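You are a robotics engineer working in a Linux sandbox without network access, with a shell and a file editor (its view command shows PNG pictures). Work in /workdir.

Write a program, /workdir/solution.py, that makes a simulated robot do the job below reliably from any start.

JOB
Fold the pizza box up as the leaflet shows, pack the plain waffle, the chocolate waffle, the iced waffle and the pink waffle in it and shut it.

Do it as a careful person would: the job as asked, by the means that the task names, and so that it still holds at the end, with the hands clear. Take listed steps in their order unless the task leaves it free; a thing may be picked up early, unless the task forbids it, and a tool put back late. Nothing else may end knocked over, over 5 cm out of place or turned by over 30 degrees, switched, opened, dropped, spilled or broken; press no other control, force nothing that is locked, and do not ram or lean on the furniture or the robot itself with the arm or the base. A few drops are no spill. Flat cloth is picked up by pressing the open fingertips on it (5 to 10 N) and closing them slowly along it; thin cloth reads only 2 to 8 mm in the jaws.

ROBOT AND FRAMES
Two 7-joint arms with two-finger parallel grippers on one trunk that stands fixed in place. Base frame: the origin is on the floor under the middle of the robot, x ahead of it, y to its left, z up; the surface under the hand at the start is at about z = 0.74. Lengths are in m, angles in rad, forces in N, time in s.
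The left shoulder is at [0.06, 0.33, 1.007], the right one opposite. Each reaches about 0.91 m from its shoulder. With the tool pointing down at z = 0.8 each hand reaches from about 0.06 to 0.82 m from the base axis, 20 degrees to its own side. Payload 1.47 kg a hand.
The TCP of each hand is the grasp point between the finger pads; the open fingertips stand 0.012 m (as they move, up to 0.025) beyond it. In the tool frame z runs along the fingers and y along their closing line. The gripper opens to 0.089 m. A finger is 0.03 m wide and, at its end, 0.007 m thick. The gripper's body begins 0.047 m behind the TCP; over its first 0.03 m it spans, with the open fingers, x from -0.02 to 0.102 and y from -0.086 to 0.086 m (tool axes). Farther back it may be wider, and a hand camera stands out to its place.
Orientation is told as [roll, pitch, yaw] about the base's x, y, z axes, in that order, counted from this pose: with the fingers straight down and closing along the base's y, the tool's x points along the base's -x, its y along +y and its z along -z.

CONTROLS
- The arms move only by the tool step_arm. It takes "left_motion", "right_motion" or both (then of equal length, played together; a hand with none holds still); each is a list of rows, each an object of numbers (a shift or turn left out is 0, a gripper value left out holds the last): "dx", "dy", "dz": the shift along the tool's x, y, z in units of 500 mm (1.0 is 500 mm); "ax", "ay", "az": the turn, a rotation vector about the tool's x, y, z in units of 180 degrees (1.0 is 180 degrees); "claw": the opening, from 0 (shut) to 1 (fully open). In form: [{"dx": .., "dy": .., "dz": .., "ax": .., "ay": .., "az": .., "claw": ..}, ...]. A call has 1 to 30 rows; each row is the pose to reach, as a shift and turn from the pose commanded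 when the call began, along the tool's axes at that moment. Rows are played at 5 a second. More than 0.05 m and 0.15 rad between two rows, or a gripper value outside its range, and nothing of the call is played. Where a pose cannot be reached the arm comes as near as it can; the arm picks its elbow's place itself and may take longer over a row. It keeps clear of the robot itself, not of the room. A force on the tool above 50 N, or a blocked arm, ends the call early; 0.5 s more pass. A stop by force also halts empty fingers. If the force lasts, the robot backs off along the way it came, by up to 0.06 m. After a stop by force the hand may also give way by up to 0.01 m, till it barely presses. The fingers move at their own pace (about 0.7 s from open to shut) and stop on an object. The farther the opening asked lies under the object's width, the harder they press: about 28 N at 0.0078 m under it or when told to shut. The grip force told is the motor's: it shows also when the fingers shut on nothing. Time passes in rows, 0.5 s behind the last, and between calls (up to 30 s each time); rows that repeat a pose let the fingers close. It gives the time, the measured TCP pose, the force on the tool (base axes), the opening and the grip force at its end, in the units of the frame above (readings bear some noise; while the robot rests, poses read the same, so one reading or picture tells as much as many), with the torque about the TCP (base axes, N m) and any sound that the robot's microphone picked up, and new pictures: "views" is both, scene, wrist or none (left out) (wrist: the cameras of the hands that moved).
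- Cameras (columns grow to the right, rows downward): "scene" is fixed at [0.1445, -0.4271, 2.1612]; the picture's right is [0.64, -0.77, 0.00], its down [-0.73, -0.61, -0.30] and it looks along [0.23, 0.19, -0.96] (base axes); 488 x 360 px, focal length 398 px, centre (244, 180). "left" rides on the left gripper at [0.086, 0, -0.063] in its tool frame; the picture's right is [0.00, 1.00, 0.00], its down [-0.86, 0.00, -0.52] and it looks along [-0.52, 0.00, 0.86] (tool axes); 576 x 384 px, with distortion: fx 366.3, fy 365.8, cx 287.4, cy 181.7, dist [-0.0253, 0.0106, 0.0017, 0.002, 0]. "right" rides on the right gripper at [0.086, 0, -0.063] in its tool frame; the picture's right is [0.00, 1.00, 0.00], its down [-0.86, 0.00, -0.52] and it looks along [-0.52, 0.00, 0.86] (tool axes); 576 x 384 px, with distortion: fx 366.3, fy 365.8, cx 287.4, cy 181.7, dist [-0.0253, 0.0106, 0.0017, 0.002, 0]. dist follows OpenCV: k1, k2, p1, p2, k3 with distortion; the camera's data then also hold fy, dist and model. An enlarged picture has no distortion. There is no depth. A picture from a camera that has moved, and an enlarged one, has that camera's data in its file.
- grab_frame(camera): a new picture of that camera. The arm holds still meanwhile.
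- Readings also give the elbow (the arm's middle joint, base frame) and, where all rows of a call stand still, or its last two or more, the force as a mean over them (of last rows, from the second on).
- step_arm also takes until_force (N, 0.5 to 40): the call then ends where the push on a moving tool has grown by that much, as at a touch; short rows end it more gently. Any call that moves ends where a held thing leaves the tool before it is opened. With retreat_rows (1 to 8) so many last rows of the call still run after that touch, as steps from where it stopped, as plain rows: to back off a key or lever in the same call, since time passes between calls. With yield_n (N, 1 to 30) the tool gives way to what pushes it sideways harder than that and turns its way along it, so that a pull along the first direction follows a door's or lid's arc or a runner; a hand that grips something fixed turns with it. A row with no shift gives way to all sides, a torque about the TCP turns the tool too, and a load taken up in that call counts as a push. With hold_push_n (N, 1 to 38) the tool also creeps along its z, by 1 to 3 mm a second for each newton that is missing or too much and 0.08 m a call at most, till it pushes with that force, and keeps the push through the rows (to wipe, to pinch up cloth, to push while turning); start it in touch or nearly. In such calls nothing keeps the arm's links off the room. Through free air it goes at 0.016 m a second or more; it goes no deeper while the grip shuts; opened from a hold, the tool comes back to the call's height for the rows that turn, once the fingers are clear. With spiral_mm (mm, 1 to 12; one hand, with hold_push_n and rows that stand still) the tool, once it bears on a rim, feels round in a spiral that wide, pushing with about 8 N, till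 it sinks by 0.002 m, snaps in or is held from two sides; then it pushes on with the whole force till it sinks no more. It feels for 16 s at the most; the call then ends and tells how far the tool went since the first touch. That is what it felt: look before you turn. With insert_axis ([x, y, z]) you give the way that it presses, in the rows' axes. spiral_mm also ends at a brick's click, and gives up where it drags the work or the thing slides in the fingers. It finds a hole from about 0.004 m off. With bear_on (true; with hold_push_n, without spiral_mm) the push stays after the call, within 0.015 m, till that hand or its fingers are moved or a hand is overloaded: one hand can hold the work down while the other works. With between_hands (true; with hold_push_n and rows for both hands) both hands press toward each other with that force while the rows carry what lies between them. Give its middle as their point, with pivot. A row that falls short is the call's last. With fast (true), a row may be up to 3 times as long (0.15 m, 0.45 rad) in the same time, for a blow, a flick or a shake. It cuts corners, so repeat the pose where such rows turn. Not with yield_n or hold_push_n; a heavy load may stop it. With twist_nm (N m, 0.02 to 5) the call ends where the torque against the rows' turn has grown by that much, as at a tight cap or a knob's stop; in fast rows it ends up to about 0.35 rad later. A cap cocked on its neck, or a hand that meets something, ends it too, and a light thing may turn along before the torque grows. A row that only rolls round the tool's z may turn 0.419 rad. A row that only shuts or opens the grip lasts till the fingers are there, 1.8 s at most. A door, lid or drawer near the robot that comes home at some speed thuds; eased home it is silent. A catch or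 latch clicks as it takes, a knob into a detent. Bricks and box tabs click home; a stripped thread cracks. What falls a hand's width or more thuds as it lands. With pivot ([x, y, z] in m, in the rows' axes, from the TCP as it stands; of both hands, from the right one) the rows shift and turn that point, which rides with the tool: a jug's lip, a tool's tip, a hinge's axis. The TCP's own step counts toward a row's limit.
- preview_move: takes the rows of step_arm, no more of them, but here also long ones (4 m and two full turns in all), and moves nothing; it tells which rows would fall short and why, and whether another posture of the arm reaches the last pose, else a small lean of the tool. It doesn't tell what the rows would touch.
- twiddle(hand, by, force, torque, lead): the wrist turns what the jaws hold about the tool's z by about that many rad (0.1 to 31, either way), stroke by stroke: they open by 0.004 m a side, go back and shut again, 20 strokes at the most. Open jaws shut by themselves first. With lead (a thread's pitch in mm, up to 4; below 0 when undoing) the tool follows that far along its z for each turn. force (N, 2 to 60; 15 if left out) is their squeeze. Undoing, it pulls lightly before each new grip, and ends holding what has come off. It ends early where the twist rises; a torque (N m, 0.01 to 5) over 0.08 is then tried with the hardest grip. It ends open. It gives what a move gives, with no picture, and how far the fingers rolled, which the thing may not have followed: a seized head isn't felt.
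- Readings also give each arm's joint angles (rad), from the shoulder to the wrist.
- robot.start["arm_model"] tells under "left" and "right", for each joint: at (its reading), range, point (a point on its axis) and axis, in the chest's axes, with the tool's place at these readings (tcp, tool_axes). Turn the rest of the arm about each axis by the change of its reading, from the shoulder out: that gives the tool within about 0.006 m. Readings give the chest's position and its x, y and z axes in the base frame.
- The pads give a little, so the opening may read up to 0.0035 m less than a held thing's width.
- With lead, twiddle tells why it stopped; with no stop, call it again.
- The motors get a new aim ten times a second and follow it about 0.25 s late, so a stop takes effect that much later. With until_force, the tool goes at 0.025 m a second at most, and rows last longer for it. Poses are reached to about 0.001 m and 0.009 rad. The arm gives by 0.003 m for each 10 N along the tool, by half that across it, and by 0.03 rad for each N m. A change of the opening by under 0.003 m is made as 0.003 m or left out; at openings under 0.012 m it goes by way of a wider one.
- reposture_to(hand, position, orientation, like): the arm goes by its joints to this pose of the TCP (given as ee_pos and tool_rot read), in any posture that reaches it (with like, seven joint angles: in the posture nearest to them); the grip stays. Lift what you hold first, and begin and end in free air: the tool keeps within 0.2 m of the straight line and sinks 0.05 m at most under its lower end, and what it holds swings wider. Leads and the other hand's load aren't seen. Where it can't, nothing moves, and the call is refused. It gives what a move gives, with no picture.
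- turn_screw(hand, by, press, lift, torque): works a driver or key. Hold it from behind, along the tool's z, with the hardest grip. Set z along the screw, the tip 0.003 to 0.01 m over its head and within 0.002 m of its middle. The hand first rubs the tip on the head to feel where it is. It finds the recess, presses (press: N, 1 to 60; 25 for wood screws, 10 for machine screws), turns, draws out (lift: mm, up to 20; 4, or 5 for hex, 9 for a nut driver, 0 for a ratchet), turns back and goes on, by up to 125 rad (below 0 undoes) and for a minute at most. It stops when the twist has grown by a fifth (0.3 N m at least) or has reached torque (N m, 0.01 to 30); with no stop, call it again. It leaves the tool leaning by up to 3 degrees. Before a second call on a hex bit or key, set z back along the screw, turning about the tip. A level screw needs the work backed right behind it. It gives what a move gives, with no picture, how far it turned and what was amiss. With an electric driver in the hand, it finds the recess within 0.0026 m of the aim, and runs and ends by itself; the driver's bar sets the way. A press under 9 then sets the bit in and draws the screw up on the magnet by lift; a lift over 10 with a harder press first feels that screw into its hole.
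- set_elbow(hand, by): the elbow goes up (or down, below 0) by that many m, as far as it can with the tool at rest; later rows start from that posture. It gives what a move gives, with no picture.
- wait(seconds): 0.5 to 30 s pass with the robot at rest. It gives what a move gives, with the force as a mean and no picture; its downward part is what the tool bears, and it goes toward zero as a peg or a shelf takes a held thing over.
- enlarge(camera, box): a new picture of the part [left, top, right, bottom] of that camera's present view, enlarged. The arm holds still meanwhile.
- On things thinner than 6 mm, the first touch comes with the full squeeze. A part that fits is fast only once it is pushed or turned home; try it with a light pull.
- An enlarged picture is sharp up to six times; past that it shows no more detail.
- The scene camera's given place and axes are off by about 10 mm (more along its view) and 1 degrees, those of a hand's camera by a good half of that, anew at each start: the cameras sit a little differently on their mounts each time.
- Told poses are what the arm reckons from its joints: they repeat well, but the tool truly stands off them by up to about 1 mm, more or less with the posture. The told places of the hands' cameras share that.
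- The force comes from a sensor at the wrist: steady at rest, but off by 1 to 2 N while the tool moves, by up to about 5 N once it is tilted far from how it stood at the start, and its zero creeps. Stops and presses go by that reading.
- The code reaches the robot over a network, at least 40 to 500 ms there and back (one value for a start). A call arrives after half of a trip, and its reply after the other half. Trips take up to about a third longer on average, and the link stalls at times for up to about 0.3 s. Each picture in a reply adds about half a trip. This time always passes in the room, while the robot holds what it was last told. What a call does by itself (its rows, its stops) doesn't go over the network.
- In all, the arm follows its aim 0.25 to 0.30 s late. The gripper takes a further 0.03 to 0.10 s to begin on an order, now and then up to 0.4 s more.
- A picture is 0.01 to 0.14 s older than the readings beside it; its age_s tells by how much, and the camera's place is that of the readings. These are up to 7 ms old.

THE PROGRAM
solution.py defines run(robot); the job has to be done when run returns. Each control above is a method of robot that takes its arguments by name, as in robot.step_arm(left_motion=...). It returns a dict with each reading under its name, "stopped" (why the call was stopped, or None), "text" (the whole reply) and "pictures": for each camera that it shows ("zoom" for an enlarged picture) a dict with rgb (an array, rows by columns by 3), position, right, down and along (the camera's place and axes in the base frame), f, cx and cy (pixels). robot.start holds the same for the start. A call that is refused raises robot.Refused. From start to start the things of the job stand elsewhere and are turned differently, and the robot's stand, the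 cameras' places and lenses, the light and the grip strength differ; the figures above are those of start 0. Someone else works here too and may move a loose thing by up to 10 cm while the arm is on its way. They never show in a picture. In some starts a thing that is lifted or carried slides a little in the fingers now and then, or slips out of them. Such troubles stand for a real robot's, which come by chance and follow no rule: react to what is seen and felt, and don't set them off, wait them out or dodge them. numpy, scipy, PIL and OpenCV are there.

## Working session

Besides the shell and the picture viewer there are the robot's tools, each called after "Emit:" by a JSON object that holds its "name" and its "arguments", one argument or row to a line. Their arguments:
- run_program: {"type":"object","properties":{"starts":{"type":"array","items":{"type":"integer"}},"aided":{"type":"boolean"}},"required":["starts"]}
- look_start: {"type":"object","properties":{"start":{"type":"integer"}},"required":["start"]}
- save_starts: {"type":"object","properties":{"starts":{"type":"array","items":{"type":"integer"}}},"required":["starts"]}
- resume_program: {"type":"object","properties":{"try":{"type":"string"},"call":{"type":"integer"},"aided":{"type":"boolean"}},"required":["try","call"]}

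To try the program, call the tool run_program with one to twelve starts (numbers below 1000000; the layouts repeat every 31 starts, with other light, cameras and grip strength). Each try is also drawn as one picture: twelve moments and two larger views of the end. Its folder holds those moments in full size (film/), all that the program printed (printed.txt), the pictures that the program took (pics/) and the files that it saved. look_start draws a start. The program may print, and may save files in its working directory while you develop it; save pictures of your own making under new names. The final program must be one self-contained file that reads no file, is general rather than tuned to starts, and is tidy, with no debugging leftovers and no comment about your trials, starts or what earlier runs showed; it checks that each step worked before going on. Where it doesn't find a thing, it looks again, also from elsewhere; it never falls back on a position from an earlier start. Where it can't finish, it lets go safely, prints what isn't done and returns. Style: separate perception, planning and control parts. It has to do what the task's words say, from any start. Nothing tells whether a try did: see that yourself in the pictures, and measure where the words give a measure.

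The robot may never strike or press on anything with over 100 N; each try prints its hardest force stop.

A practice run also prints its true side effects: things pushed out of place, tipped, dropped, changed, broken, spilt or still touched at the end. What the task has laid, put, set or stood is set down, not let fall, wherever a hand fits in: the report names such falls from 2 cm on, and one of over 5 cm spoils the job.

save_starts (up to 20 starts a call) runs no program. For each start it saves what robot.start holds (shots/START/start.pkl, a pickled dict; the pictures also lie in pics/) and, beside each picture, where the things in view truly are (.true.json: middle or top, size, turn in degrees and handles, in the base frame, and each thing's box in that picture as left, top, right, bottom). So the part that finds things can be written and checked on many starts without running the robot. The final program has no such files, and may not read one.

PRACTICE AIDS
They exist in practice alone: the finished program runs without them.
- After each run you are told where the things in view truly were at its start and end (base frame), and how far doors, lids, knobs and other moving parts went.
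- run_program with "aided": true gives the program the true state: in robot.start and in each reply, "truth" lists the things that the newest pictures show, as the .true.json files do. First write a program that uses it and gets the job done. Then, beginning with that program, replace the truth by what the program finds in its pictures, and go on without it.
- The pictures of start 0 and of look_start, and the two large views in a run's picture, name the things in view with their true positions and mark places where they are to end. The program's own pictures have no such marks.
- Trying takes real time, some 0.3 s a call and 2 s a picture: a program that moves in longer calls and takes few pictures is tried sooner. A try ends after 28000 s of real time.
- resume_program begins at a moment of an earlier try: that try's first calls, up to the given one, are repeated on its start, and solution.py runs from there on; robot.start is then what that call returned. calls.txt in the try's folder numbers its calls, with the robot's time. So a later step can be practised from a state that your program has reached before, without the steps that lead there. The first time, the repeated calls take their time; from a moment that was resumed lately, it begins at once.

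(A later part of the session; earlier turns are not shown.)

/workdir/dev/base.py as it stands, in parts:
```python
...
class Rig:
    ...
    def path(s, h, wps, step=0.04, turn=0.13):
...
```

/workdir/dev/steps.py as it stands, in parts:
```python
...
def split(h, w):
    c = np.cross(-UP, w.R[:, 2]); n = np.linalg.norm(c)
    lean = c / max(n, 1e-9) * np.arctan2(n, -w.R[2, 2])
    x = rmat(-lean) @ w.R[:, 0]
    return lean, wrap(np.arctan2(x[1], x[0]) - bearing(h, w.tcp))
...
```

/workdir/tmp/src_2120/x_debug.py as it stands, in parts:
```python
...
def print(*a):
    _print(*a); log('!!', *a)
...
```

```bash
cd /workdir && sed -n 895,1405p solution.py
```

```text
@dataclass(frozen=True)
class Stroke:
    """Ways for one or both hands, played in rows of `step` mm, with that share of the force in the pinning hand.

    What is felt at its end is put to use: `feels_edge` finds where a cut edge really is, `bears_edge` checks that the
    finger still bears it, `feels_card` that the jaws hold the card, and `runs_free` that the left hand isn't held up.
    """
    ways: dict
    step: float
    pinning: float = 1.0
    feels_edge: bool = False
    bears_edge: bool = False
    feels_card: bool = False
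    runs_free: bool = False


@dataclass(frozen=True)
class Step:
    """One fold: `worker` plays the strokes while the other hand pins the box down with `grip`.

    A stretched arm can't brace hard, so a grip is best kept within `grip_reach` of its shoulder.
    The result is checked from over the box at `seen_from` along v; without that, the strokes have checked it by feel.
    A step that latches is done only when so many `clicks` have been heard; one that `settles` may be done though
    broken off. One that `snags` may only look done, and has failed if it has shoved the box along.
    The `mending` strokes finish a step that was left nearly done.
    """
    name: str
    worker: str
    grip: Way
    strokes: list
    result: dict
    seen_from: float = 0.0
    grip_reach: float = np.inf
    clicks: int = 0
    settles: bool = False
    snags: bool = False
    mending: list = None


def pin(hand, u, v, press, lean):
    """The fingertip pressed into the card, with the hand leaning to its own side and so out of the way."""
    toward = V * SIDE[hand]
    if lean > 36:
        return Way(vec(u, v, 0), leaning(lean, toward, -toward), vec(-TIP_HALF_WIDTH, 0, TIP), force=UP * press)
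    return Way(vec(u, v, 0), leaning(lean, toward, U), vec(0, -SIDE[hand] * TIP_HALF_THICKNESS, TIP), force=UP * press)


class Hinged:
    """Ways for the narrow side of the right hand's shut fingers at a panel that is hinged on the table."""
    YIELD_MOMENT = 330.0

    def __init__(self, crease, outward, width, camera_side, dodge=0):
        self.crease, self.outward, self.width = vec(*crease, 0), outward, width
        self.axes = turn_by(U * dodge) @ leaning(1, outward, camera_side)
        self.tip = vec(-(outward @ camera_side) * TIP_HALF_WIDTH, TIP_HALF_THICKNESS * (dodge > 0), TIP)

    def way(self, out, height, outward_force=0.0, upward_force=0.0):
        return Way(self.crease + self.outward * out + UP * height, self.axes, self.tip,
                   force=self.outward * outward_force + UP * upward_force)

    def arc(self, angle, radius, aside, edgewise=0.0, bending=0.0):
        along, across = heading(angle), heading(angle - 90)
        return self.way(*(radius * along + aside * across + (0, CARD / 2)), *(edgewise * along + bending * across))

    def meet(self, press):
        """Firmly down on the table beside the cut edge, so as not to ride up over it, and hard against that edge.

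        On the near side, where the arm may be tightly folded, the finger slides lightly and bears down at the edge.
        """
        edge = self.width
        if self.outward[0] < 0:
            nearing = [self.way(edge, 0, 0, 1), self.way(edge, 0, 0, 6)]
        else:
            nearing = [self.way(edge + 6, 0, 0, 6), self.way(edge, 0, 3, 6)]
        return [self.way(edge + 6, 0), *nearing, self.way(edge, 0, press / 2, 6), self.way(edge, 0, press, 4)]

    def lift(self, press, top):
        """Takes the edge up by friction, far enough for the finger to get under it afterwards."""
        bending = self.YIELD_MOMENT / self.width
        return [self.arc(angle, self.width, 1.2, press, bending * min(angle / 18, 1))
                for angle in (4, 10, 18, 27, 36, top)]

    def leave(self):
        return self.way(self.width + 6, self.width * 0.71)

    def on_face(self, angle, load):
        radius = self.width * np.interp(angle, (90, 120), (0.68, 0.88))
        moment = load * np.interp(angle, (135, 140, 146, 155), (200, 400, 800, 1100))
        return self.arc(angle, radius, CARD / 2, 0, moment / radius)

    def sweep(self, top):
        """From under the edge over to `top`, well past where the crease is to come to rest."""
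        ways, push = [self.way(self.width - 2, 3)], 0.8 * self.YIELD_MOMENT / self.width
        for angle in (30, 45, 60, 75):
            cos, sin = heading(angle)
            ways.append(self.way(self.width * cos + 1.5 * sin, self.width * (sin - 0.3), push))
        return ways + [self.on_face(angle, 1) for angle in (90, 105, 120, 135, 140, 146, 155, top)]

    def retreat(self, top):
        return [self.on_face(angle, 0) for angle in (140, 120, 105, 90) if angle < top] + [self.way(self.width + 6, 30)]


def right_stroke(ways, step, **options):
    return Stroke({"right": ways}, step, **options)


def tipping_up(panel, press, top=45, by_feel=False):
    """The strokes that leave a flat panel's edge standing off the table."""
    return [right_stroke([panel.way(panel.width + 6, 70), panel.way(panel.width + 6, 5)], 30),
            right_stroke(panel.meet(press), 4, feels_edge=True),
            right_stroke(panel.lift(press, top), 3, bears_edge=by_feel),
            right_stroke([panel.leave()], 5)]


def raise_panel(name, grip, lifted, swept, press, top, rest):
    """Tips a panel up and sweeps it over to `top`, from where it springs back to `rest`."""
    strokes = [*tipping_up(lifted, press),
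               right_stroke([swept.way(swept.width + 6, 3)], 30),
               right_stroke(swept.sweep(top), 6),
               right_stroke(swept.retreat(top) + [swept.way(swept.width + 6, 70)], 14)]
    grip_reach = BRACING_REACH if lifted.outward[0] < 0 else np.inf
    return Step(name, "right", grip, strokes, {name: rest}, grip.point[1], grip_reach)


def side_step(which, lean):
    """Stands a side up; the sweep leaves its two ears splayed outward."""
    s = SIGN[which]
    step = raise_panel(which + " side", pin("left", 0, 50, 28, lean), Hinged((s * HALF_WIDTH, 24), s * U, WALL, U),
                       Hinged((s * HALF_WIDTH, -40), s * U, WALL, U, 8), 20, 163, 88)
    return replace(step, result={**step.result, which + " front ear": -41, which + " back ear": -41})


def wing_step(which, lean):
    """Stands one of the lid's wings up while the lid lies on the table."""
    s = SIGN[which]
    return raise_panel(which + " wing", pin("left", min(s * 25, 0), -220, 27, lean),
                       Hinged((s * LID_HALF_WIDTH, -250), s * U, WING, U),
                       Hinged((s * LID_HALF_WIDTH, -300), s * U, WING, U, 8), 21, 172, 98)


def lid_edge_step(lean):
    """Tips the flap up just enough for a finger to get under the lid; it is folded later, with the wings."""
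    flap = Hinged((0, FLAP_CREASE), -V, FLAP, -V)
    strokes = tipping_up(flap, 20, 42, by_feel=True) + [right_stroke([flap.way(FLAP + 6, 70)], 30)]
    return Step("lid's edge", "right", pin("left", 0, -220, 25, lean), strokes, {"flap": 18}, None)


def ear_step(which, end, lean):
    """Swings an ear in round its upright crease, and then sets the side that it hangs on upright again.

    While a front ear passes its tab slot, the finger rubs upward and toward the crease, so that the ear can't dip in.
    """
    s, t = SIGN[which], 1 if end == "front" else -1
    worker = "left" if t > 0 else "right"
    grip = pin("right", 0, -70, 22, 28) if t > 0 else pin("left", 0, 15, 22, 26)
    axes = leaning(lean, unit([-1, t, 0]), U)
    finger = np.array([(x, y, z) for x in (-15.5, 15.5) for y, z in ((-8, 0), (8, 0), (-8, -30), (8, -30))]) @ axes.T

    def pushing(angle, clear=0):
        cos, sin = heading(angle)
        along, normal = vec(-s * sin, t * cos, 0), vec(s * cos, t * sin, 0)
        weights = np.exp(-(finger @ normal) / 4)
        radius = np.interp(angle, (60, 75, 90, 105, 126, 147), (50, 41, 27, 17, 30, 38)) if t > 0 else 38
        height = np.interp(angle, (45, 105, 147), (16, 28, 24)) if t > 0 else 22
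        contact = vec(s * 103, t * EAR_CREASE, height) + radius * along + (CARD / 2 + clear) * normal
        return Way(contact - weights @ finger / weights.sum() * (1, 1, 0), axes, TIP_MIDDLE)

    def stroke(ways, step):
        return Stroke({worker: ways}, step)

    start = pushing(-45, 14)
    back = [pushing(angle) for angle in (141, 114, 87, 60)]
    strokes = [stroke([start.lifted(50), start], 30),
               stroke([pushing(angle) for angle in (*range(-45, 91, 15), 105, 126, 147, 168, 168)], 8),
               stroke(back + [back[-1].lifted(50)], 15)]
    if t > 0:
        nudge = Way(vec(s * (HALF_WIDTH - 3 + TIP_HALF_WIDTH), 70, 31), axes, TIP_MIDDLE)
        beside = nudge.shifted(s * U * 28)
        strokes += [stroke([beside.lifted(40), beside], 30), stroke([nudge, nudge], 6),
                    stroke([beside, beside.lifted(40)], 30)]
    name = f"{which} {end} ear"
    return Step(name, worker, grip, strokes, {name: 90}, 30 if t > 0 else 15, snags=True)


def front_point(wall, top, inner, radius, aside):
    """(v, z) of a point on the inner wall, `radius` from its crease, for those three crease angles."""
    angle = wall + top + inner
    crease = vec(HALF_LENGTH, CARD / 2) + WALL * heading(wall) + WALL_TOP * heading(wall + top)
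    return crease + radius * heading(angle) + aside * heading(angle - 90)


def front_step():
    """Stands the front wall up, rolls its inner wall over the ears and presses the tabs into their slots."""
    grip = pin("right", 0, -70, 31, 36)

    def finger(place, edge, force=(0, 0), lean=1):
        return Way(vec(0, *place), leaning(lean, V, -V), vec(edge * TIP_HALF_WIDTH, 0, TIP), force=vec(0, *force))

    def stroke(ways, step, **options):
        return Stroke({"left": ways}, step, **options)

    def lifting(angle):
        top = min(angle / 2, 14 - max(angle - 28, 0) * 0.15)
        force = 18 * heading(angle) + 6.6 * min(angle / 30, 1) * heading(angle - 90)
        return finger(front_point(0, top, angle - top, INNER_WALL, 1.2), 1, force)

    def under(wall, top, inner):
        place = front_point(wall, top, inner, INNER_WALL, 1.5) - 10 * heading(max(wall + top + inner, 72))
        return finger(place, 1, (2.5, -1.5), 20)

    def on(wall, top, inner, radius, press, lean, edge, direction):
        return finger(front_point(wall, top, inner, radius, 1.5), edge, press * heading(direction), lean)

    def on_top(height, press=0):
        return finger((101, height), 0, (0, press), 0)

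    edge = INNER_CREASE + INNER_WALL
    return Step("front wall", "left", grip, [
        stroke([finger((edge + 6, 70), 1), finger((edge + 6, 5), 1)], 30),
        stroke([finger((edge + 6, 0), 1), finger((edge + 6, 0), 1, (0, 6)), finger((edge, 0), 1, (3, 6)),
                finger((edge, 0), 1, (9, 6)), finger((edge, 0), 1, (18, 4))], 4, feels_edge=True),
        stroke([lifting(angle) for angle in (4, 10, 18, 28, 38, 48, 57)], 3),
        stroke([finger((edge, 36), 1), finger((edge + 6, 20), 1, lean=8), finger((edge + 6, 7), 1, lean=8)], 8),
        stroke([finger((edge - 4, 7), 1, lean=8), under(4, 4, 26), under(8, 5, 31), under(18, 7, 36),
                under(30, 7, 38)], 5),
        stroke([on(48, 8, 38, 36, 2.5, 25, 1, 10), on(70, 8, 38, 36, 2.5, 25, 1, 20),
                on(91, 9, 38, 36, 3.5, 25, 1, 30)], 7),
        stroke([on(91, 14, 49, 5.5, 14, 25, -1, 64), on(91, 20, 44, 5.5, 22, 25, -1, 65)], 3),
        stroke([on(91, 35, 36, 5.5, 20, 25, -1, 72), on(91, 50, 34, 5.5, 16, 22, -1, 85),
                on(91, 70, 33, 6, 14, 18, -1, 90), on(91, 88, 33, 7, 13, 14, -1, 90)], 2),
        stroke([on(91, 95, 40, 13, 11, 8, -1, 100), on(91, 98, 50, 22, 9, 2, -1, 118),
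                on(91, 98, 58, 32, 6, -3, -1, 135), finger((80, 5), -1, (-6, 1), -5)], 3),
        stroke([finger((v, 5.5), -1, (-press, -0.25 * press), -5)
                for v, press in ((82, 12), (84, 17), (88, 21), (93, 22), (97, 22))], 1.2, pinning=0.78),
        stroke([finger((95, 5.5), -1, lean=-5), finger((90, 15), -1, lean=0), finger((90, 60), -1, lean=0),
                on_top(60)], 10),
        stroke([on_top(51.5), on_top(51.5, 32)], 3),
        stroke([on_top(52), on_top(75)], 10)], {"front wall": 90, "wall top": 90, "inner wall": 90}, -70, clicks=2)


def lid_point(wall, lid, radius, aside):
    """A point on the lid's middle line, `radius` from its crease, for those two crease angles."""
    crease = vec(-HALF_LENGTH, CARD / 2) + WALL * heading(180 - wall)
    return vec(0, *(crease + radius * heading(180 - wall - lid) + aside * heading(270 - wall - lid)))


def on_flap(wall, lid, gap=0.0, back=0.0, pull=0.0, lean=None):
    """The jaws round the flap, which serves as the lid's handle."""
    axes = leaning(-20 + 0.68 * (wall + lid) if lean is None else lean, V, U)
    force = vec(0, *(-pull * heading(180 - wall - lid)))
    return Way(lid_point(wall, lid, LID_LENGTH, 0), axes, vec(0, 0, 34 + back), gap, force)


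def back_wall_step(lean):
    """Stands the back wall up by the lid's edge. Then lays the lid down for the wings, folding the flap on the way."""
    def level(wall, lid, **options):
        return on_flap(wall, lid, lean=np.interp(wall + lid, (0, 97), (-lean, 38)), **options)

    def scooping(out, height):
        return Way(vec(0, FLAP_CREASE - out, height), leaning(-lean, V, U), vec(0, 12, fingertip(24)), 24)

    return Step("back wall", "right", pin("left", 0, 15, 18, 26), [
        right_stroke([scooping(52, 60), scooping(52, 20)], 30),
        right_stroke([scooping(52, 6), scooping(20, 6), level(2, 1, gap=24)], 8),
        right_stroke([level(2, 1)] * 3 + [level(wall, lid, pull=2) for wall, lid in ((4, 3), (10, 7), (20, 8), (30, 7))]
                     + [level(wall, 5, pull=1) for wall in (45, 60, 75, 92, 92)], 15, feels_card=True),
        right_stroke([on_flap(wall, 0) for wall in (75, 60, 45, 30, 15)]
                     + [on_flap(0, 0, lean=-5), on_flap(0, 0, lean=8)], 25),
        right_stroke([on_flap(0, 0, 44, lean=0), on_flap(0, 0, 49, lean=0), on_flap(0, 0, 49, 70, lean=0)], 15)],
        {"flap": 47, "back wall": 4}, -200, settles=True)


def lid_step():
    """Stands the lid up again by its flap, and leaves it leaning back."""
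    return Step("lid", "right", pin("left", 0, 15, 18, 26), [
        right_stroke([on_flap(0, 0, 49, 80), on_flap(0, 0, 49, 40)], 30),
        right_stroke([on_flap(0, 0, 49)] + [on_flap(0, 0)] * 3, 15),
        right_stroke([on_flap(wall, lid, pull=2) for wall, lid in ((4, 3), (10, 7), (20, 8), (30, 7))]
                     + [on_flap(wall, 5, pull=1) for wall in (45, 60, 75, 92, 92)], 15, feels_card=True),
        right_stroke([on_flap(wall, 0) for wall in (75, 60, 45, 35)], 25),
        right_stroke([on_flap(35, 0, 44), on_flap(35, 0, 49), on_flap(35, 0, 49, 60)], 15)],
        {"back wall": LID_REST}, -200, settles=True)


def shut_step(sideways):
    """The right hand pushes the lid over, against the left as a stop; the left then tucks the flap in."""
    def tilted(lean, camera_side):
        return turn_by(-V * sideways) @ leaning(lean, V, camera_side)

    def pusher(point, lean, force=ZERO):
        return Way(point, leaning(lean, V, U), vec(0, -TIP_HALF_THICKNESS, TIP), force=force)

    def over(lid, radius):
        return pusher(lid_point(91, lid, radius, 1.5), -45, vec(0, *(1.5 * heading(180 - lid))))

    def stop(v, height=42):
        return Way(vec(0, v, height), leaning(42, V, U), vec(0, TIP_HALF_THICKNESS, TIP))

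    def tucking(ajar, radius, press=0):
        return Way(lid_point(90, 90 - ajar, radius, -20), tilted(21 - ajar, U), vec(0, -30, fingertip(60)), 60,
                   vec(0, *(press * heading(ajar))))

    def pressing(ajar, press=0):
        return Way(lid_point(90, 90 - ajar, 160, 1.5), tilted(-8 - ajar, U), vec(0, 34, fingertip(60)), 60, UP * press)

    def backed(ways, step, **options):
        backing = [behind.but(force=-0.8 * way.force * (1, 1, 0)) for way in ways]
        return Stroke({"left": ways, "right": backing}, step, **options)

    def tucking_in(ajar):
        """Bears the lid down to `ajar` and pushes the flap in, then leads it over the front wall and down behind it."""
        return [Stroke({"left": [tucking(45, 235).lifted(30), tucking(45, 235)]}, 40),
                Stroke({"left": [tucking(35, 232), tucking(25, 232)]}, 12),
                right_stroke([pusher(vec(0, v, z), -50) for v, z in ((-100, 100), (-135, 60), (-125, 35))]
                             + [behind], 15),
                backed([tucking(ajar + 1, 232)], 12),
                backed([tucking(ajar, 215, 1), tucking(ajar, 206, 4), tucking(ajar, 200, 6), tucking(16, 197, 7),
                        tucking(11, 197, 7), tucking(8, 199, 5), tucking(8, 212)], 3, runs_free=True),
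                backed([pressing(8), pressing(4, 1), pressing(0, 2)], 5),
                backed([pressing(0).lifted(60)], 12),
                right_stroke([behind.shifted(-30 * V), behind.shifted(vec(0, -70, 110))], 30)]

    outside = lid_point(LID_REST, 0, LID_LENGTH, 0) - 30 * V
    behind = pusher(vec(0, -HALF_LENGTH - CARD / 2, 35), -50)
    return Step("shut", "right", None, [
        Stroke({"left": [stop(115, 110), stop(115), stop(109)]}, 20),
        right_stroke([pusher(outside + UP * 70, -20), pusher(outside, -30), pusher(outside - UP * 35, -45)], 30),
        right_stroke([pusher(lid_point(wall, lid, radius, 1.5), -45) for wall, lid, radius in (
            (LID_REST - 6, 0, 182), (LID_REST + 5, 3, 180), (50, 4, 180), (65, 6, 180), (80, 8, 180))], 12),
        right_stroke([over(12, 170), over(25, 140), over(35, 110), over(45, 90), over(52, 75), over(58, 70)], 10),
        Stroke({"left": [stop(140), stop(150, 200)]}, 40),
        *tucking_in(17)],
        {"lid": 92, "back wall": 89, "flap": 88}, mending=tucking_in(11))


def grasp(waffle, lean, flip, endwise=False, above=0.0):
    """The jaws round the waffle, or so far above it; the hand leans away from its camera."""
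    camera_side, width = (flip * U, WAFFLE_LENGTH) if endwise else (flip * V, WAFFLE_WIDTH)
    slant = np.sin(np.radians(lean))
    way = Way(camera_side * 18 * slant + UP * (waffle.floor + above + 3 + TIP_HALF_WIDTH * slant),
              leaning(lean, -camera_side, camera_side), vec(0, 0, fingertip(width - 4)), width)
    return waffle.tilt.carry(waffle.frame.carry(way))


def slots(turn):
    """Four places for waffles in the box; the two that are far from the left shoulder come first."""
    return [Frame(0, -2, turn).place(Frame(u, v, 0)) for v in (-44, 44) for u in (36.5, -36.5)]


def packing_step(turn, lean):
    """Stands in for the packing when the box's place is chosen: the left hand has to reach all four slots."""
    ways = [grasp(Waffle(slot, CARD), min(lean, 10) if i > 1 else lean, -1).shifted(-UP * TABLE_Z)
            for i, slot in enumerate(slots(turn))]
    return Step("packing", "left", None, [Stroke({"left": ways}, 30)], {})


# Each stage lists the forms in which it can be done, the best first. Either side may be the first to go up.
FOLDING = [*([side_step(which, lean) for lean in (36, 30)] for which in SIGN),
           *([ear_step(which, "front", lean) for lean in (0, 12)] for which in SIGN),
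           [front_step()],
           *([ear_step(which, "back", 0)] for which in SIGN),
           [lid_edge_step(lean) for lean in (26, 35, 45, 52)],
           [back_wall_step(lean) for lean in (48, 40)],
           *([wing_step(which, lean) for lean in (36, 45, 52)] for which in SIGN),
           [lid_step()]]
ORDERS = [FOLDING, [FOLDING[1], FOLDING[0], *FOLDING[2:]]]
PACKING = [packing_step(turn, lean) for lean in (0, 10, 20) for turn in (0, 90)]
SHUTTING = [shut_step(sideways) for sideways in (0, 10)]
LID_STATES = [{"back wall": wall, "lid": lid, "flap": flap} for wall, lid, flap in (
    (89, 91, 88), (LID_REST, 0, 47), (88, 84, 75), (88, 84, 30), (86, 74, 47), (84, 60, 47), (80, 42, 47), (70, 20, 47),
    (50, 5, 47), (15, 0, 47))]


# Holds for sliding the box. One hand pressed on the flat blank shifts it, and it takes two to turn it;
# once a side stands, the right hand's jaws take that.
SHIFTING_HOLDS = [{"right": Way(vec(0, -10, CARD), leaning(lean, -U, U),
                                vec(-np.sign(lean) * TIP_HALF_WIDTH, 0, fingertip(FULL_GAP)), FULL_GAP, UP * 20)}
                  for lean in (0, 18, -18)]
TURNING_HOLDS = [{"left": pin("left", 0, 60, 14, 26), "right": pin("right", u, v, 14, lean)}
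                 for u, v, lean in ((0, -230, 10), (60, -230, 0), (60, -130, 0))]
SIDE_HOLDS = {which + " side": [
    {"right": Way(vec(s * (HALF_WIDTH + 1), -25, 28), leaning(lean, -V, side * V), TIP_MIDDLE)}
    for lean in (0, 20) for side in (1, -1)] for which, s in SIGN.items()}


class Stands:
    """Many frames at once, in which the box could stand."""

    def __init__(self, frames):
        self.frames = frames
        self.origins = np.array([frame.origin for frame in frames])[:, None]
        self.axes = np.array([frame.axes.T for frame in frames])

    def outer(self, points):
        return np.asarray(points) @ self.axes + self.origins

    def spare_reach(self, hand, ways):
        along = np.array([way.axes[:, 2] for way in ways]) @ self.axes
        return spare_reach(hand, self.outer([way.tcp for way in ways]), along).min(axis=1)


def rim_points(folds):
    """Points along the outlines of all panels."""
    return np.concatenate([np.linspace(start, end, 8) for polygon in faces(folds)[::2]
                           for start, end in zip(polygon, np.roll(polygon, 1, axis=0))])


def lowest_points(points):
    """The lowest point in each small column, leaving out those over the middle of the box."""
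    points = points[(np.abs(points[:, 0]) > 90) | (points[:, 1] > 95) | (points[:, 1] < -340)]
    points = points[np.argsort(points[:, 2])]
    return points[np.unique(np.round(points[:, :2] / 15), axis=0, return_index=True)[1]]


class Arranger:
    """Chooses the form of each step and where the box should stand for it, with as few drags as will do."""
    DRAG_COST = 2.0

    def __init__(self, room, stages):
        self.room, self.stages = room, stages
        results = [forms[0].result for forms in stages]
        self.folds = list(itertools.accumulate(results, lambda folds, result: {**folds, **result}, initial={}))
        near = TABLE_GRID.points()[room.within_table > 0][:, 0].min()
        self.stands = Stands([Frame(*values) for values in itertools.product(
            np.arange(near + 85, near + 330, 16), np.arange(-420, 180, 20), np.arange(-35, 36, 7))])
        self.prospects = self._prospects(self.stands, 0)

    def margins(self, step, folds, stands):
        """By how much the step keeps within reach, clear of the room and on the table, at each stand."""
        ways = {hand: [way for stroke in step.strokes for way in stroke.ways.get(hand, ())] for hand in HANDS}
        ways[OTHER[step.worker]] += [step.grip] if step.grip else []
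        every = ways["left"] + ways["right"]
        swept = lowest_points(np.concatenate([rim_points(folds)] + [hand_points(way, 200) for way in every]))
        borne = [ZERO, -95 * V, step.grip.point if step.grip else ZERO]
        edges = [ZERO] + [way.point for way in every if way.point[2] < 1 and way.force[:2].any()]
        return np.min([stands.spare_reach(hand, ways[hand]) - 10 for hand in HANDS if ways[hand]] + [
            self.room.clearance(stands.outer(swept)).min(axis=1),
            (TABLE_GRID.lookup(self.room.within_table, stands.outer(borne)) - (75, 35, 25)).min(axis=1),
            np.abs(TABLE_GRID.lookup(self.room.within_table, stands.outer(edges)) - 6).min(axis=1) * 4 - 42], axis=0)

    def _costs(self, stage, stands):
        """The cost of each form of the stage at each stand."""
        margins = np.array([self.margins(step, self.folds[stage], stands) for step in self.stages[stage]])
        costs = np.clip(15 - margins, 0, None) / 10 + 2 * np.clip(2 - margins, 0, None)
        costs += 0.3 * np.arange(len(margins))[:, None]
        step = self.stages[stage][0]
        if step.grip:
            outward = stands.outer([step.grip.point])[:, 0] - SHOULDER[OTHER[step.worker]]
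            costs += np.clip(np.linalg.norm(outward[:, :2], axis=1) - step.grip_reach, 0, None) / 10
        return costs

    def _prospects(self, stands, first, known=None):
        """For each stage, the least cost of it and all later ones if the box stands so when it begins."""
        prospects = {len(self.stages): np.zeros(len(stands.frames))}
        for stage in reversed(range(first, len(self.stages))):
            elsewhere = (known or prospects)[stage + 1].min() + self.DRAG_COST
            prospects[stage] = self._costs(stage, stands).min(axis=0) + np.minimum(prospects[stage + 1], elsewhere)
        return prospects

    def staying(self, stage, frame):
        """The cost of all that is left, if the box isn't slid before this stage."""
        return self._prospects(Stands([frame]), stage, self.prospects)[stage][0]

    def outlook(self, frame):
        """The cost of the whole job for a flat blank that lies so."""
        return min(self.staying(0, frame), self.prospects[0].min() + 2 * self.DRAG_COST)

    def form(self, stage, frame):
        """The best form of the stage for a box that stands so."""
        return self.stages[stage][int(np.argmin(self._costs(stage, Stands([frame]))))]

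    def hold_for(self, holds, frames):
        """The first of the holds that the hands can keep through these frames, if any."""
        def keeps(hand, way):
            return (path.spare_reach(hand, [way]).min() > 8
                    and all(abs(lean_and_roll(hand, frames[i].carry(way))[1]) < 125 for i in (0, -1))
                    and self.room.clearance(path.outer(hand_points(way.but(gap=max(way.gap, 36)), 200))).min() > -8)

        path = Stands(frames)
        return next((hold for hold in holds if all(keeps(hand, way) for hand, way in hold.items())), None)

    def drag(self, stage, frame, folds, leave):
        """A hold and the frames through which to slide the box to a better stand, or None if it stands well enough.

        A near miss of a stand counts as that stand. With `leave`, the box is to go some way off in any case.
        """
        apart = np.array([frame.apart(goal) for goal in self.stands.frames])
        staying = min([self.staying(stage, frame), *self.prospects[stage][(apart < (3, 1)).all(axis=1)]]) + 12 * leave
        side_holds = [hold for side, holds in SIDE_HOLDS.items() if folds.get(side) for hold in holds]
        shifts = (apart[:, 1] <= 3.6) & (not side_holds)
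        costs = self.prospects[stage] + apart @ (0.003, 0.01) + self.DRAG_COST * (1 if side_holds else 2 - 0.3 * shifts)
        costs[apart @ (1, 2) < (60 if leave else 12)] = np.inf
        if not side_holds and not self.hold_for(TURNING_HOLDS, [frame]):
            costs[~shifts] = np.inf
        outline = lowest_points(rim_points(folds))
        for i in np.argsort(costs)[:600]:
            if costs[i] >= staying:
                break
            goal = replace(self.stands.frames[i], turn=frame.turn) if shifts[i] else self.stands.frames[i]
            frames = [frame.toward(goal, share) for share in np.linspace(0, 1, 9)]
            clearances = self.room.clearance(Stands(frames).outer(outline)).min(axis=1)
            if clearances.min() >= min(clearances[0], clearances[-1], 0) - 3:
                hold = self.hold_for(side_holds or (SHIFTING_HOLDS if shifts[i] else TURNING_HOLDS), frames)
                if hold:
                    return hold, frames
        return None


@dataclass(frozen=True)
```

```bash
cd /workdir && cat > solution.py <<'E'
def run(robot):
    print(robot.start["text"][:1500])
E
for s in 1297 1300 1301 1302 1311 1307; do echo $s; cat runs/123_start$s/printed.txt | head -3; ls runs/123_start$s/pics | grep png | sort -n | tail -62 | sed 's/.png//; s/_left/l/; s/_right/r/; s/_scene/s/' | tr '\n' ' '; echo; done
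```

```text
1297
trying again: the iced waffle isn't in the fingers
done: the box is folded, packed and shut
209l 211r 217r 226r 228r 233r 242r 253r 255r 260r 271r 277r 292r 303r 305r 310r 324r 335r 337r 342r 356r 358r 363r 375r 377r 379l 381r 383l 388l 391r 396l 398r 400l 404l 407r 413l 415r 417l 421l 432r 433r 437l 439l 441l 443l 445l 448r 450l 454l 457r 463l 465r 467l 471l 475r 480l 483l 485l 486r 488r 506l 507r 
1300
trying again: the plain waffle isn't in the fingers
trying again: a finger met something beside the plain waffle
done: the box is folded, packed and shut
231r 236r 247r 252r 264r 266r 272r 286r 288r 293r 307r 309r 315r 326r 329r 331l 333r 335l 339l 348r 349r 352l 354l 356l 358l 360l 363r 365l 372r 373r 376l 378l 380l 382l 385l 387l 389r 391l 396l 399r 404l 406r 408l 412l 415r 421l 423r 425l 430l 433r 438l 440r 443l 447l 450r 455l 458l 460l 461r 463r 481l 482r 
1301
trying again: the pink waffle isn't in the fingers
done: the box is folded, packed and shut
154l 175l 178r 183r 192r 203r 205r 211r 223r 225r 230r 241r 247r 259r 261r 266r 280r 291r 293r 299r 313r 315r 320r 335r 337r 339l 341r 343l 348l 351r 356l 358r 360l 364l 368r 373l 375r 377l 381l 384r 390l 392r 394l 398l 405r 406r 410l 412l 414l 416l 418l 420r 423l 427l 430r 435l 438l 440l 441r 443r 461l 462r 
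1302
trying again: the chocolate waffle isn't in the fingers
trying again: the chocolate waffle isn't in the fingers
done: the box is folded, packed and shut
270r 272r 277r 291r 302r 304r 309r 327r 329r 334r 335s 346r 348r 350l 353r 355l 359l 362r 367l 369r 371l 376l 383r 384r 387l 389l 391l 393l 396l 398r 400l 406l 412r 413r 416l 418l 420l 422l 424l 427r 429l 433l 436r 441l 443r 445l 449l 453r 454s 459l 461r 462s 464l 468l 471r 476l 479l 481l 482r 484r 502l 503r 
1311
trying again: a finger met something beside the iced waffle
trying again: the pink waffle isn't held by its middle
done: the box is folded, packed and shut
339r 344l 346r 348l 353l 356r 361l 363r 365l 369l 373r 378l 380r 382l 386l 389r 395l 397r 399l 406r 407r 410l 413l 415l 417l 419l 421r 424l 428l 431r 436l 438r 440l 444l 447r 453l 455r 457l 461l 466r 467r 470l 472l 474l 477l 479l 481r 483l 487l 491r 496l 498r 500l 504l 507r 512l 515l 518l 519r 521r 538l 539r 
1307
trying again: a finger met something beside the plain waffle
done: the box is folded, packed and shut
226r 228r 234r 245r 250r 265r 267r 273r 287r 289r 294r 308r 311r 316r 328r 330r 332l 334r 336l 344r 345r 348l 350l 352l 354l 356l 359r 361l 366l 369r 374l 376r 378l 383l 386r 391l 393r 395l 399l 403r 408l 410r 412l 416l 419r 425l 427r 429l 433l 436r 441l 443r 445l 450l 453r 458l 461l 463l 464r 466r 484l 485r 
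```

Emit:
{"name": "resume_program", "arguments": {
  "try": "123_start1303",
  "call": 87
}}

```text
start 1303: the program ran to its end; ended at 201 s after 0 calls; force stops 0; side effects: none; picture: runs/124_start1303/film.png
truly, at the start (base frame, m): pizza box middle [0.472, -0.236, 0.741], turned -166.0 degrees; plain waffle middle [0.605, 0.126, 0.757], turned 36.0 degrees; pizza box inside top [0.472, -0.237, 0.743], turned -166.0 degrees; chocolate waffle middle [0.531, 0.078, 0.757], turned 31.0 degrees; iced waffle middle [0.537, 0.23, 0.757], turned 29.0 degrees; pink waffle middle [0.463, 0.182, 0.757], turned 35.0 degrees; waffle board middle [0.534, 0.154, 0.744], turned 33.0 degrees; pizza box front wall middle [0.441, -0.108, 0.741], turned to -0.0 degrees (shut 90.0, open 0.0); pizza box wall top middle [0.434, -0.082, 0.741], turned to 0.0 degrees (shut 90.0, open 0.0); pizza box inner wall middle [0.428, -0.056, 0.741], turned to 0.0 degrees (shut 90.0, open 0.0); pizza box right front ear middle [0.318, -0.137, 0.741], turned to -0.0 degrees (shut 90.0, open 0.0); pizza box right side middle [0.35, -0.265, 0.741], turned to 0.0 degrees (shut 90.0, open 0.0); pizza box left front ear middle [0.562, -0.077, 0.741], turned to -0.0 degrees (shut 90.0, open 0.0); pizza box left side middle [0.594, -0.206, 0.741], turned to 0.0 degrees (shut 90.0, open 0.0); pizza box back wall middle [0.503, -0.363, 0.741], turned to -0.0 degrees (shut 90.0, open 0.0); pizza box right back ear middle [0.381, -0.392, 0.741], turned to 0.0 degrees (shut 90.0, open 0.0)
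truly, at the end (base frame, m): pizza box middle [0.531, -0.399, 0.742], turned -173.0 degrees; plain waffle middle [0.605, 0.126, 0.757], turned 36.0 degrees; pizza box inside top [0.531, -0.401, 0.743], turned -173.0 degrees; chocolate waffle middle [0.531, 0.078, 0.757], turned 31.0 degrees; iced waffle middle [0.537, 0.23, 0.757], turned 29.0 degrees; pink waffle middle [0.463, 0.182, 0.757], turned 35.0 degrees; pizza box right side middle [0.406, -0.414, 0.742], turned to 0.3 degrees (shut 90.0, open 0.0); pizza box right front ear middle [0.39, -0.283, 0.742], turned to 0.0 degrees (shut 90.0, open 0.0); pizza box front wall middle [0.515, -0.27, 0.742], turned to 0.0 degrees (shut 90.0, open 0.0); pizza box wall top middle [0.512, -0.242, 0.742], turned to 0.0 degrees (shut 90.0, open 0.0); pizza box left side middle [0.633, -0.387, 0.766], turned to 87.9 degrees (shut 90.0, open 0.0); pizza box left front ear middle [0.636, -0.26, 0.765], turned to -39.5 degrees (shut 90.0, open 0.0); pizza box right back ear middle [0.422, -0.544, 0.742], turned to 0.3 degrees (shut 90.0, open 0.0); pizza box inner wall middle [0.509, -0.216, 0.742], turned to -0.0 degrees (shut 90.0, open 0.0); pizza box back wall middle [0.547, -0.529, 0.741], turned to -0.0 degrees (shut 90.0, open 0.0); pizza box left back ear middle [0.664, -0.508, 0.765], turned to -39.6 degrees (shut 90.0, open 0.0)
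truly, parts that move: pizza box front wall turns from 90 (shut) to 0 (open) degrees: -0 at the start, -0 to -0 on the way, 0 at the end; pizza box wall top turns from 90 (shut) to 0 (open) degrees: 0 at the start, 0 to 0 on the way, 0 at the end; pizza box inner wall turns from 90 (shut) to 0 (open) degrees: 0 at the start, 0 to 0 on the way, -0 at the end; pizza box right front ear turns from 90 (shut) to 0 (open) degrees: -0 at the start, -0 to -0 on the way, 0 at the end; pizza box right side turns from 90 (shut) to 0 (open) degrees: 0 at the start, 0 to 0.3 on the way, 0.3 at the end; pizza box left front ear turns from 90 (shut) to 0 (open) degrees: -0 at the start, -78.9 to -0 on the way, -39.5 at the end; pizza box left side turns from 90 (shut) to 0 (open) degrees: 0 at the start, 0 to 161.4 on the way, 87.9 at the end; pizza box back wall turns from 90 (shut) to 0 (open) degrees: -0 at the start, -0 to 0.1 on the way, -0 at the end
time_s: 200.7
left_ee_pos: [0.5236, -0.3405, 0.8484]
left_tool_rot: [0.626, 0.002, -3.025]
left_ft_force: [-0.5, -0.3, 0.2]
left_ft_torque: [0.12, -0.08, 0.04]
left_opening: 0.03
left_grasp_force: 0.1
left_joint angles: [0.74, 1.107, 0.337, 0.949, 0.101, 0.588, 0.862]
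left_elbow: [0.258, 0.1252, 1.0941]
right_ee_pos: [0.3642, -0.3952, 0.7646]
right_tool_rot: [-0.004, 0.018, -3.018]
right_ft_force: [-0.4, -0.4, 0.0]
right_ft_torque: [0.04, -0.06, 0.0]
right_opening: 0.0
right_grasp_force: 20.0
right_joint angles: [-0.707, -0.061, 0.515, 2.829, 0.112, 0.353, -0.421]
right_elbow: [0.098, -0.3279, 1.3018]
left joints allow a turn about the tool's z of: [4.363, -2.443]
chest position: [0.0, -0.0, 1.0071]
chest axes: [[1.0, 0.0, 0.0], [0.0, 1.0, 0.0], [0.0, 0.0, 1.0]]
stops so far: 1
```

```bash
cd /workdir && cp tmp/final_121.py solution.py && cmp solution.py runs/123_start1303/solution.py && echo restored
```

```text
restored
```

```bash
cd /workdir && cat > solution.py <<'E'
def run(robot):
    print(robot.start["text"][:1500])
E
cat > tmp/slips.py <<'E'
import cv2,numpy as np,glob
sel={1297:['413l','415r','417l','421l','432r','437l'],1300:['335l','339l','348r','352l','365l','376l'],1301:['392l','394l','398l','405r','410l','412l'],1302:['371l','376l','383r','400l','406l','412r']}
rows=[]
for s,ns in sel.items():
    r=[]
    for n in ns:
        p=f"/workdir/runs/123_start{s}/pics/{n[:-1]}_{dict(l='left',r='right')[n[-1]]}.png"
        im=cv2.resize(cv2.imread(p),(324,216),interpolation=cv2.INTER_AREA); cv2.putText(im,f"{s} {n}",(4,16),0,0.55,(0,255,255),2); r.append(im)
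    rows.append(np.hstack(r))
cv2.imwrite('/workdir/tmp/c.png',np.vstack(rows))
E
python3 tmp/slips.py; grep -n "BRACING_REACH" tmp/final_121.py; cat runs/101_start1181/printed.txt | head
```

```text
798:BRACING_REACH = 730.0
1017:    grip_reach = BRACING_REACH if lifted.outward[0] < 0 else np.inf
trying again: a move was stopped in row 5 (left hand): the arm was blocked (arm near the other arm); the commanded pose is now the measured one
done: the box is folded, packed and shut[ WARN:0@0.091] global loadsave.cpp:275 findDecoder imread_('/workdir/runs/123_start1301/pics/392_left.png'): can't open/read file: check file path/integrity
Traceback (most recent call last):
  File "/workdir/tmp/slips.py", line 8, in <module>
    im=cv2.resize(cv2.imread(p),(324,216),interpolation=cv2.INTER_AREA); cv2.putText(im,f"{s} {n}",(4,16),0,0.55,(0,255,255),2); r.append(im)
cv2.error: OpenCV(4.12.0) /io/opencv/modules/imgproc/src/resize.cpp:4208: error: (-215:Assertion failed) !ssize.empty() in function 'resize'
```

Emit:
{"name": "resume_program", "arguments": {
  "try": "123_start1303",
  "call": 86
}}

```text
start 1303: the program ran to its end; ended at 197 s after 0 calls; force stops 0; side effects: picnic is still touched; picture: runs/125_start1303/film.png
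truly, at the start (base frame, m): pizza box middle [0.472, -0.236, 0.741], turned -166.0 degrees; plain waffle middle [0.605, 0.126, 0.757], turned 36.0 degrees; pizza box inside top [0.472, -0.237, 0.743], turned -166.0 degrees; chocolate waffle middle [0.531, 0.078, 0.757], turned 31.0 degrees; iced waffle middle [0.537, 0.23, 0.757], turned 29.0 degrees; pink waffle middle [0.463, 0.182, 0.757], turned 35.0 degrees; waffle board middle [0.534, 0.154, 0.744], turned 33.0 degrees; pizza box front wall middle [0.441, -0.108, 0.741], turned to -0.0 degrees (shut 90.0, open 0.0); pizza box wall top middle [0.434, -0.082, 0.741], turned to 0.0 degrees (shut 90.0, open 0.0); pizza box inner wall middle [0.428, -0.056, 0.741], turned to 0.0 degrees (shut 90.0, open 0.0); pizza box right front ear middle [0.318, -0.137, 0.741], turned to -0.0 degrees (shut 90.0, open 0.0); pizza box right side middle [0.35, -0.265, 0.741], turned to 0.0 degrees (shut 90.0, open 0.0); pizza box left front ear middle [0.562, -0.077, 0.741], turned to -0.0 degrees (shut 90.0, open 0.0); pizza box left side middle [0.594, -0.206, 0.741], turned to 0.0 degrees (shut 90.0, open 0.0); pizza box back wall middle [0.503, -0.363, 0.741], turned to -0.0 degrees (shut 90.0, open 0.0); pizza box right back ear middle [0.381, -0.392, 0.741], turned to 0.0 degrees (shut 90.0, open 0.0)
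truly, at the end (base frame, m): pizza box middle [0.531, -0.399, 0.741], turned -173.0 degrees; plain waffle middle [0.605, 0.126, 0.757], turned 36.0 degrees; pizza box inside top [0.531, -0.401, 0.743], turned -173.0 degrees; chocolate waffle middle [0.531, 0.078, 0.757], turned 31.0 degrees; iced waffle middle [0.537, 0.23, 0.757], turned 29.0 degrees; pink waffle middle [0.463, 0.182, 0.757], turned 35.0 degrees; pizza box right side middle [0.406, -0.414, 0.742], turned to 0.3 degrees (shut 90.0, open 0.0); pizza box front wall middle [0.515, -0.27, 0.742], turned to 0.0 degrees (shut 90.0, open 0.0); pizza box wall top middle [0.512, -0.242, 0.742], turned to 0.0 degrees (shut 90.0, open 0.0); pizza box right front ear middle [0.39, -0.283, 0.742], turned to 0.0 degrees (shut 90.0, open 0.0); pizza box left side middle [0.633, -0.387, 0.766], turned to 87.9 degrees (shut 90.0, open 0.0); pizza box inner wall middle [0.509, -0.216, 0.742], turned to -0.0 degrees (shut 90.0, open 0.0); pizza box left front ear middle [0.636, -0.26, 0.765], turned to -39.5 degrees (shut 90.0, open 0.0); pizza box right back ear middle [0.422, -0.544, 0.742], turned to 0.3 degrees (shut 90.0, open 0.0); pizza box back wall middle [0.547, -0.529, 0.741], turned to -0.0 degrees (shut 90.0, open 0.0); pizza box left back ear middle [0.664, -0.508, 0.765], turned to -39.6 degrees (shut 90.0, open 0.0)
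truly, parts that move: pizza box front wall turns from 90 (shut) to 0 (open) degrees: -0 at the start, -0 to -0 on the way, 0 at the end; pizza box wall top turns from 90 (shut) to 0 (open) degrees: 0 at the start, 0 to 0 on the way, 0 at the end; pizza box inner wall turns from 90 (shut) to 0 (open) degrees: 0 at the start, 0 to 0 on the way, -0 at the end; pizza box right front ear turns from 90 (shut) to 0 (open) degrees: -0 at the start, -0 to -0 on the way, 0 at the end; pizza box right side turns from 90 (shut) to 0 (open) degrees: 0 at the start, 0 to 0.3 on the way, 0.3 at the end; pizza box left front ear turns from 90 (shut) to 0 (open) degrees: -0 at the start, -78.9 to -0 on the way, -39.5 at the end; pizza box left side turns from 90 (shut) to 0 (open) degrees: 0 at the start, 0 to 161.4 on the way, 87.9 at the end; pizza box back wall turns from 90 (shut) to 0 (open) degrees: -0 at the start, -0 to 0.1 on the way, -0 at the end
time_s: 196.7
left_ee_pos: [0.5235, -0.3393, 0.7688]
left_tool_rot: [0.628, 0.005, -3.025]
left_ft_force: [-1.5, 0.2, 2.2]
left_ft_torque: [0.14, -0.12, 0.06]
left_opening: 0.0
left_grasp_force: 19.9
left_joint angles: [0.744, 1.253, 0.351, 0.918, 0.096, 0.482, 0.812]
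left_elbow: [0.264, 0.1182, 1.0521]
right_ee_pos: [0.3644, -0.3954, 0.7647]
right_tool_rot: [-0.004, 0.016, -3.019]
right_ft_force: [-0.9, -0.6, 0.2]
right_ft_torque: [0.06, -0.07, 0.0]
right_opening: 0.0
right_grasp_force: 20.0
right_joint angles: [-0.707, -0.061, 0.515, 2.827, 0.11, 0.354, -0.419]
right_elbow: [0.098, -0.3279, 1.3018]
left joints allow a turn about the tool's z of: [4.189, -2.443]
right joints allow a turn about the tool's z of: [3.491, -2.618]
chest position: [0.0, -0.0, 1.0071]
chest axes: [[1.0, 0.0, 0.0], [0.0, 1.0, 0.0], [0.0, 0.0, 1.0]]
stops so far: 1
stopped in row 15 (left hand): the arm was blocked; the commanded pose is now the measured one
```

```bash
cd /workdir && cp tmp/final_121.py solution.py && cmp solution.py runs/123_start1303/solution.py && echo restored
```

```text
restored
```

View /workdir/tmp/c.png

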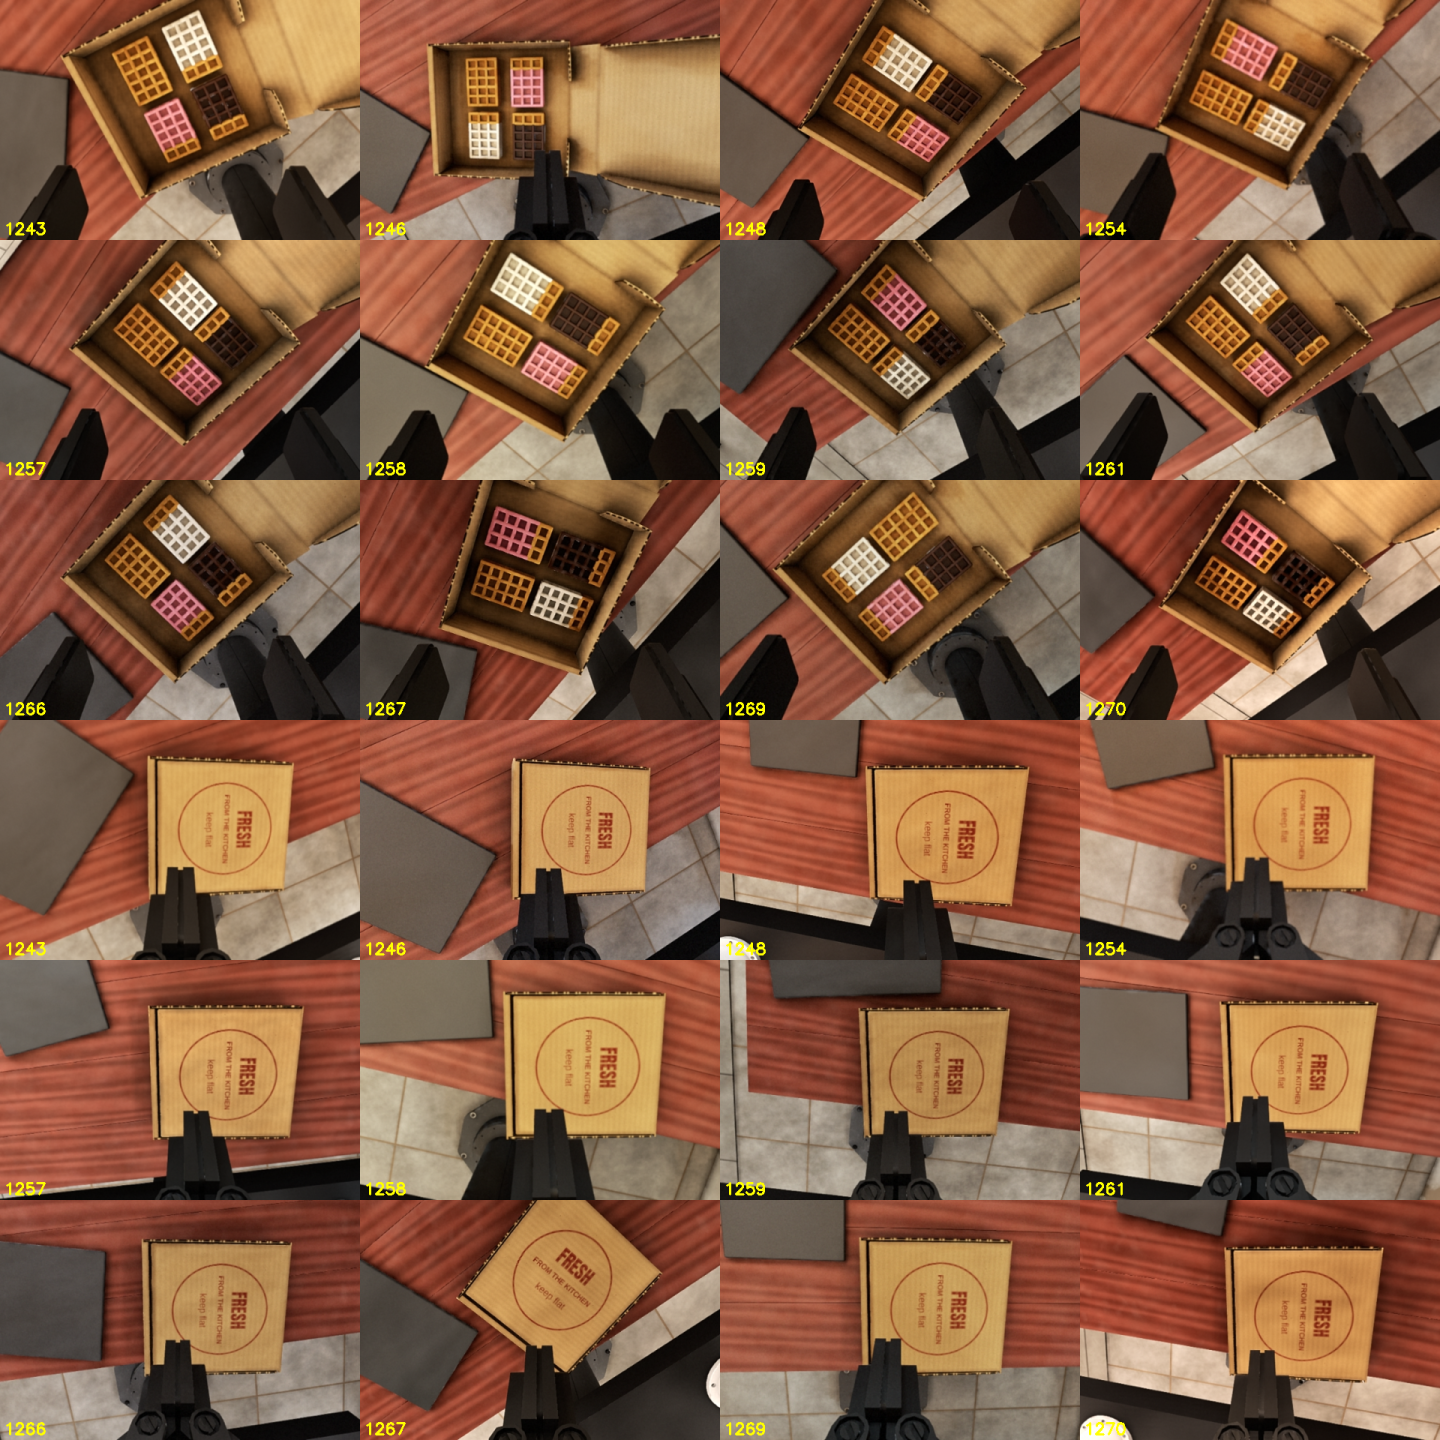

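```bash
cd /workdir && cmp solution.py tmp/final_121.py && echo "solution intact" && cat > tmp/slips.py <<'E'
import cv2,numpy as np,glob,os
sel={1297:[413,415,417,421,432,437],1300:[335,339,348,352,365,376],1301:[390,392,394,398,405,410],1302:[371,376,383,400,406,412]}
rows=[]
for s,ns in sel.items():
    P={int(os.path.basename(p).split('_')[0]):p for p in glob.glob(f"/workdir/runs/123_start{s}/pics/*.png")}
    r=[]
    for n in ns:
        k=min(P,key=lambda q:abs(q-n))
        im=cv2.resize(cv2.imread(P[k]),(324,216),interpolation=cv2.INTER_AREA); cv2.putText(im,f"{s} {os.path.basename(P[k])[:-4]}",(4,16),0,0.55,(0,255,255),2); r.append(im)
    rows.append(np.hstack(r))
cv2.imwrite('/workdir/tmp/slips123.png',np.vstack(rows)); print('written')
E
python3 tmp/slips.py; for f in runs/12[23]_*/printed.txt; do grep -H "trying again" $f | cut -c1-140; done
```

```text
solution intact
written
runs/122_start1282/printed.txt:trying again: a finger met something beside the plain waffle
runs/122_start1285/printed.txt:trying again: a finger met something beside the chocolate waffle
runs/123_start1297/printed.txt:trying again: the iced waffle isn't in the fingers
runs/123_start1300/printed.txt:trying again: the plain waffle isn't in the fingers
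runs/123_start1300/printed.txt:trying again: a finger met something beside the plain waffle
runs/123_start1301/printed.txt:trying again: the pink waffle isn't in the fingers
runs/123_start1302/printed.txt:trying again: the chocolate waffle isn't in the fingers
runs/123_start1302/printed.txt:trying again: the chocolate waffle isn't in the fingers
runs/123_start1303/printed.txt:trying again: a move was stopped in row 15 (left hand): the arm was blocked; the commanded pose is now the me
runs/123_start1303/printed.txt:trying again: a move was stopped in row 15 (left hand): the arm was blocked; the commanded pose is now the me
runs/123_start1307/printed.txt:trying again: a finger met something beside the plain waffle
runs/123_start1311/printed.txt:trying again: a finger met something beside the iced waffle
runs/123_start1311/printed.txt:trying again: the pink waffle isn't held by its middle
```

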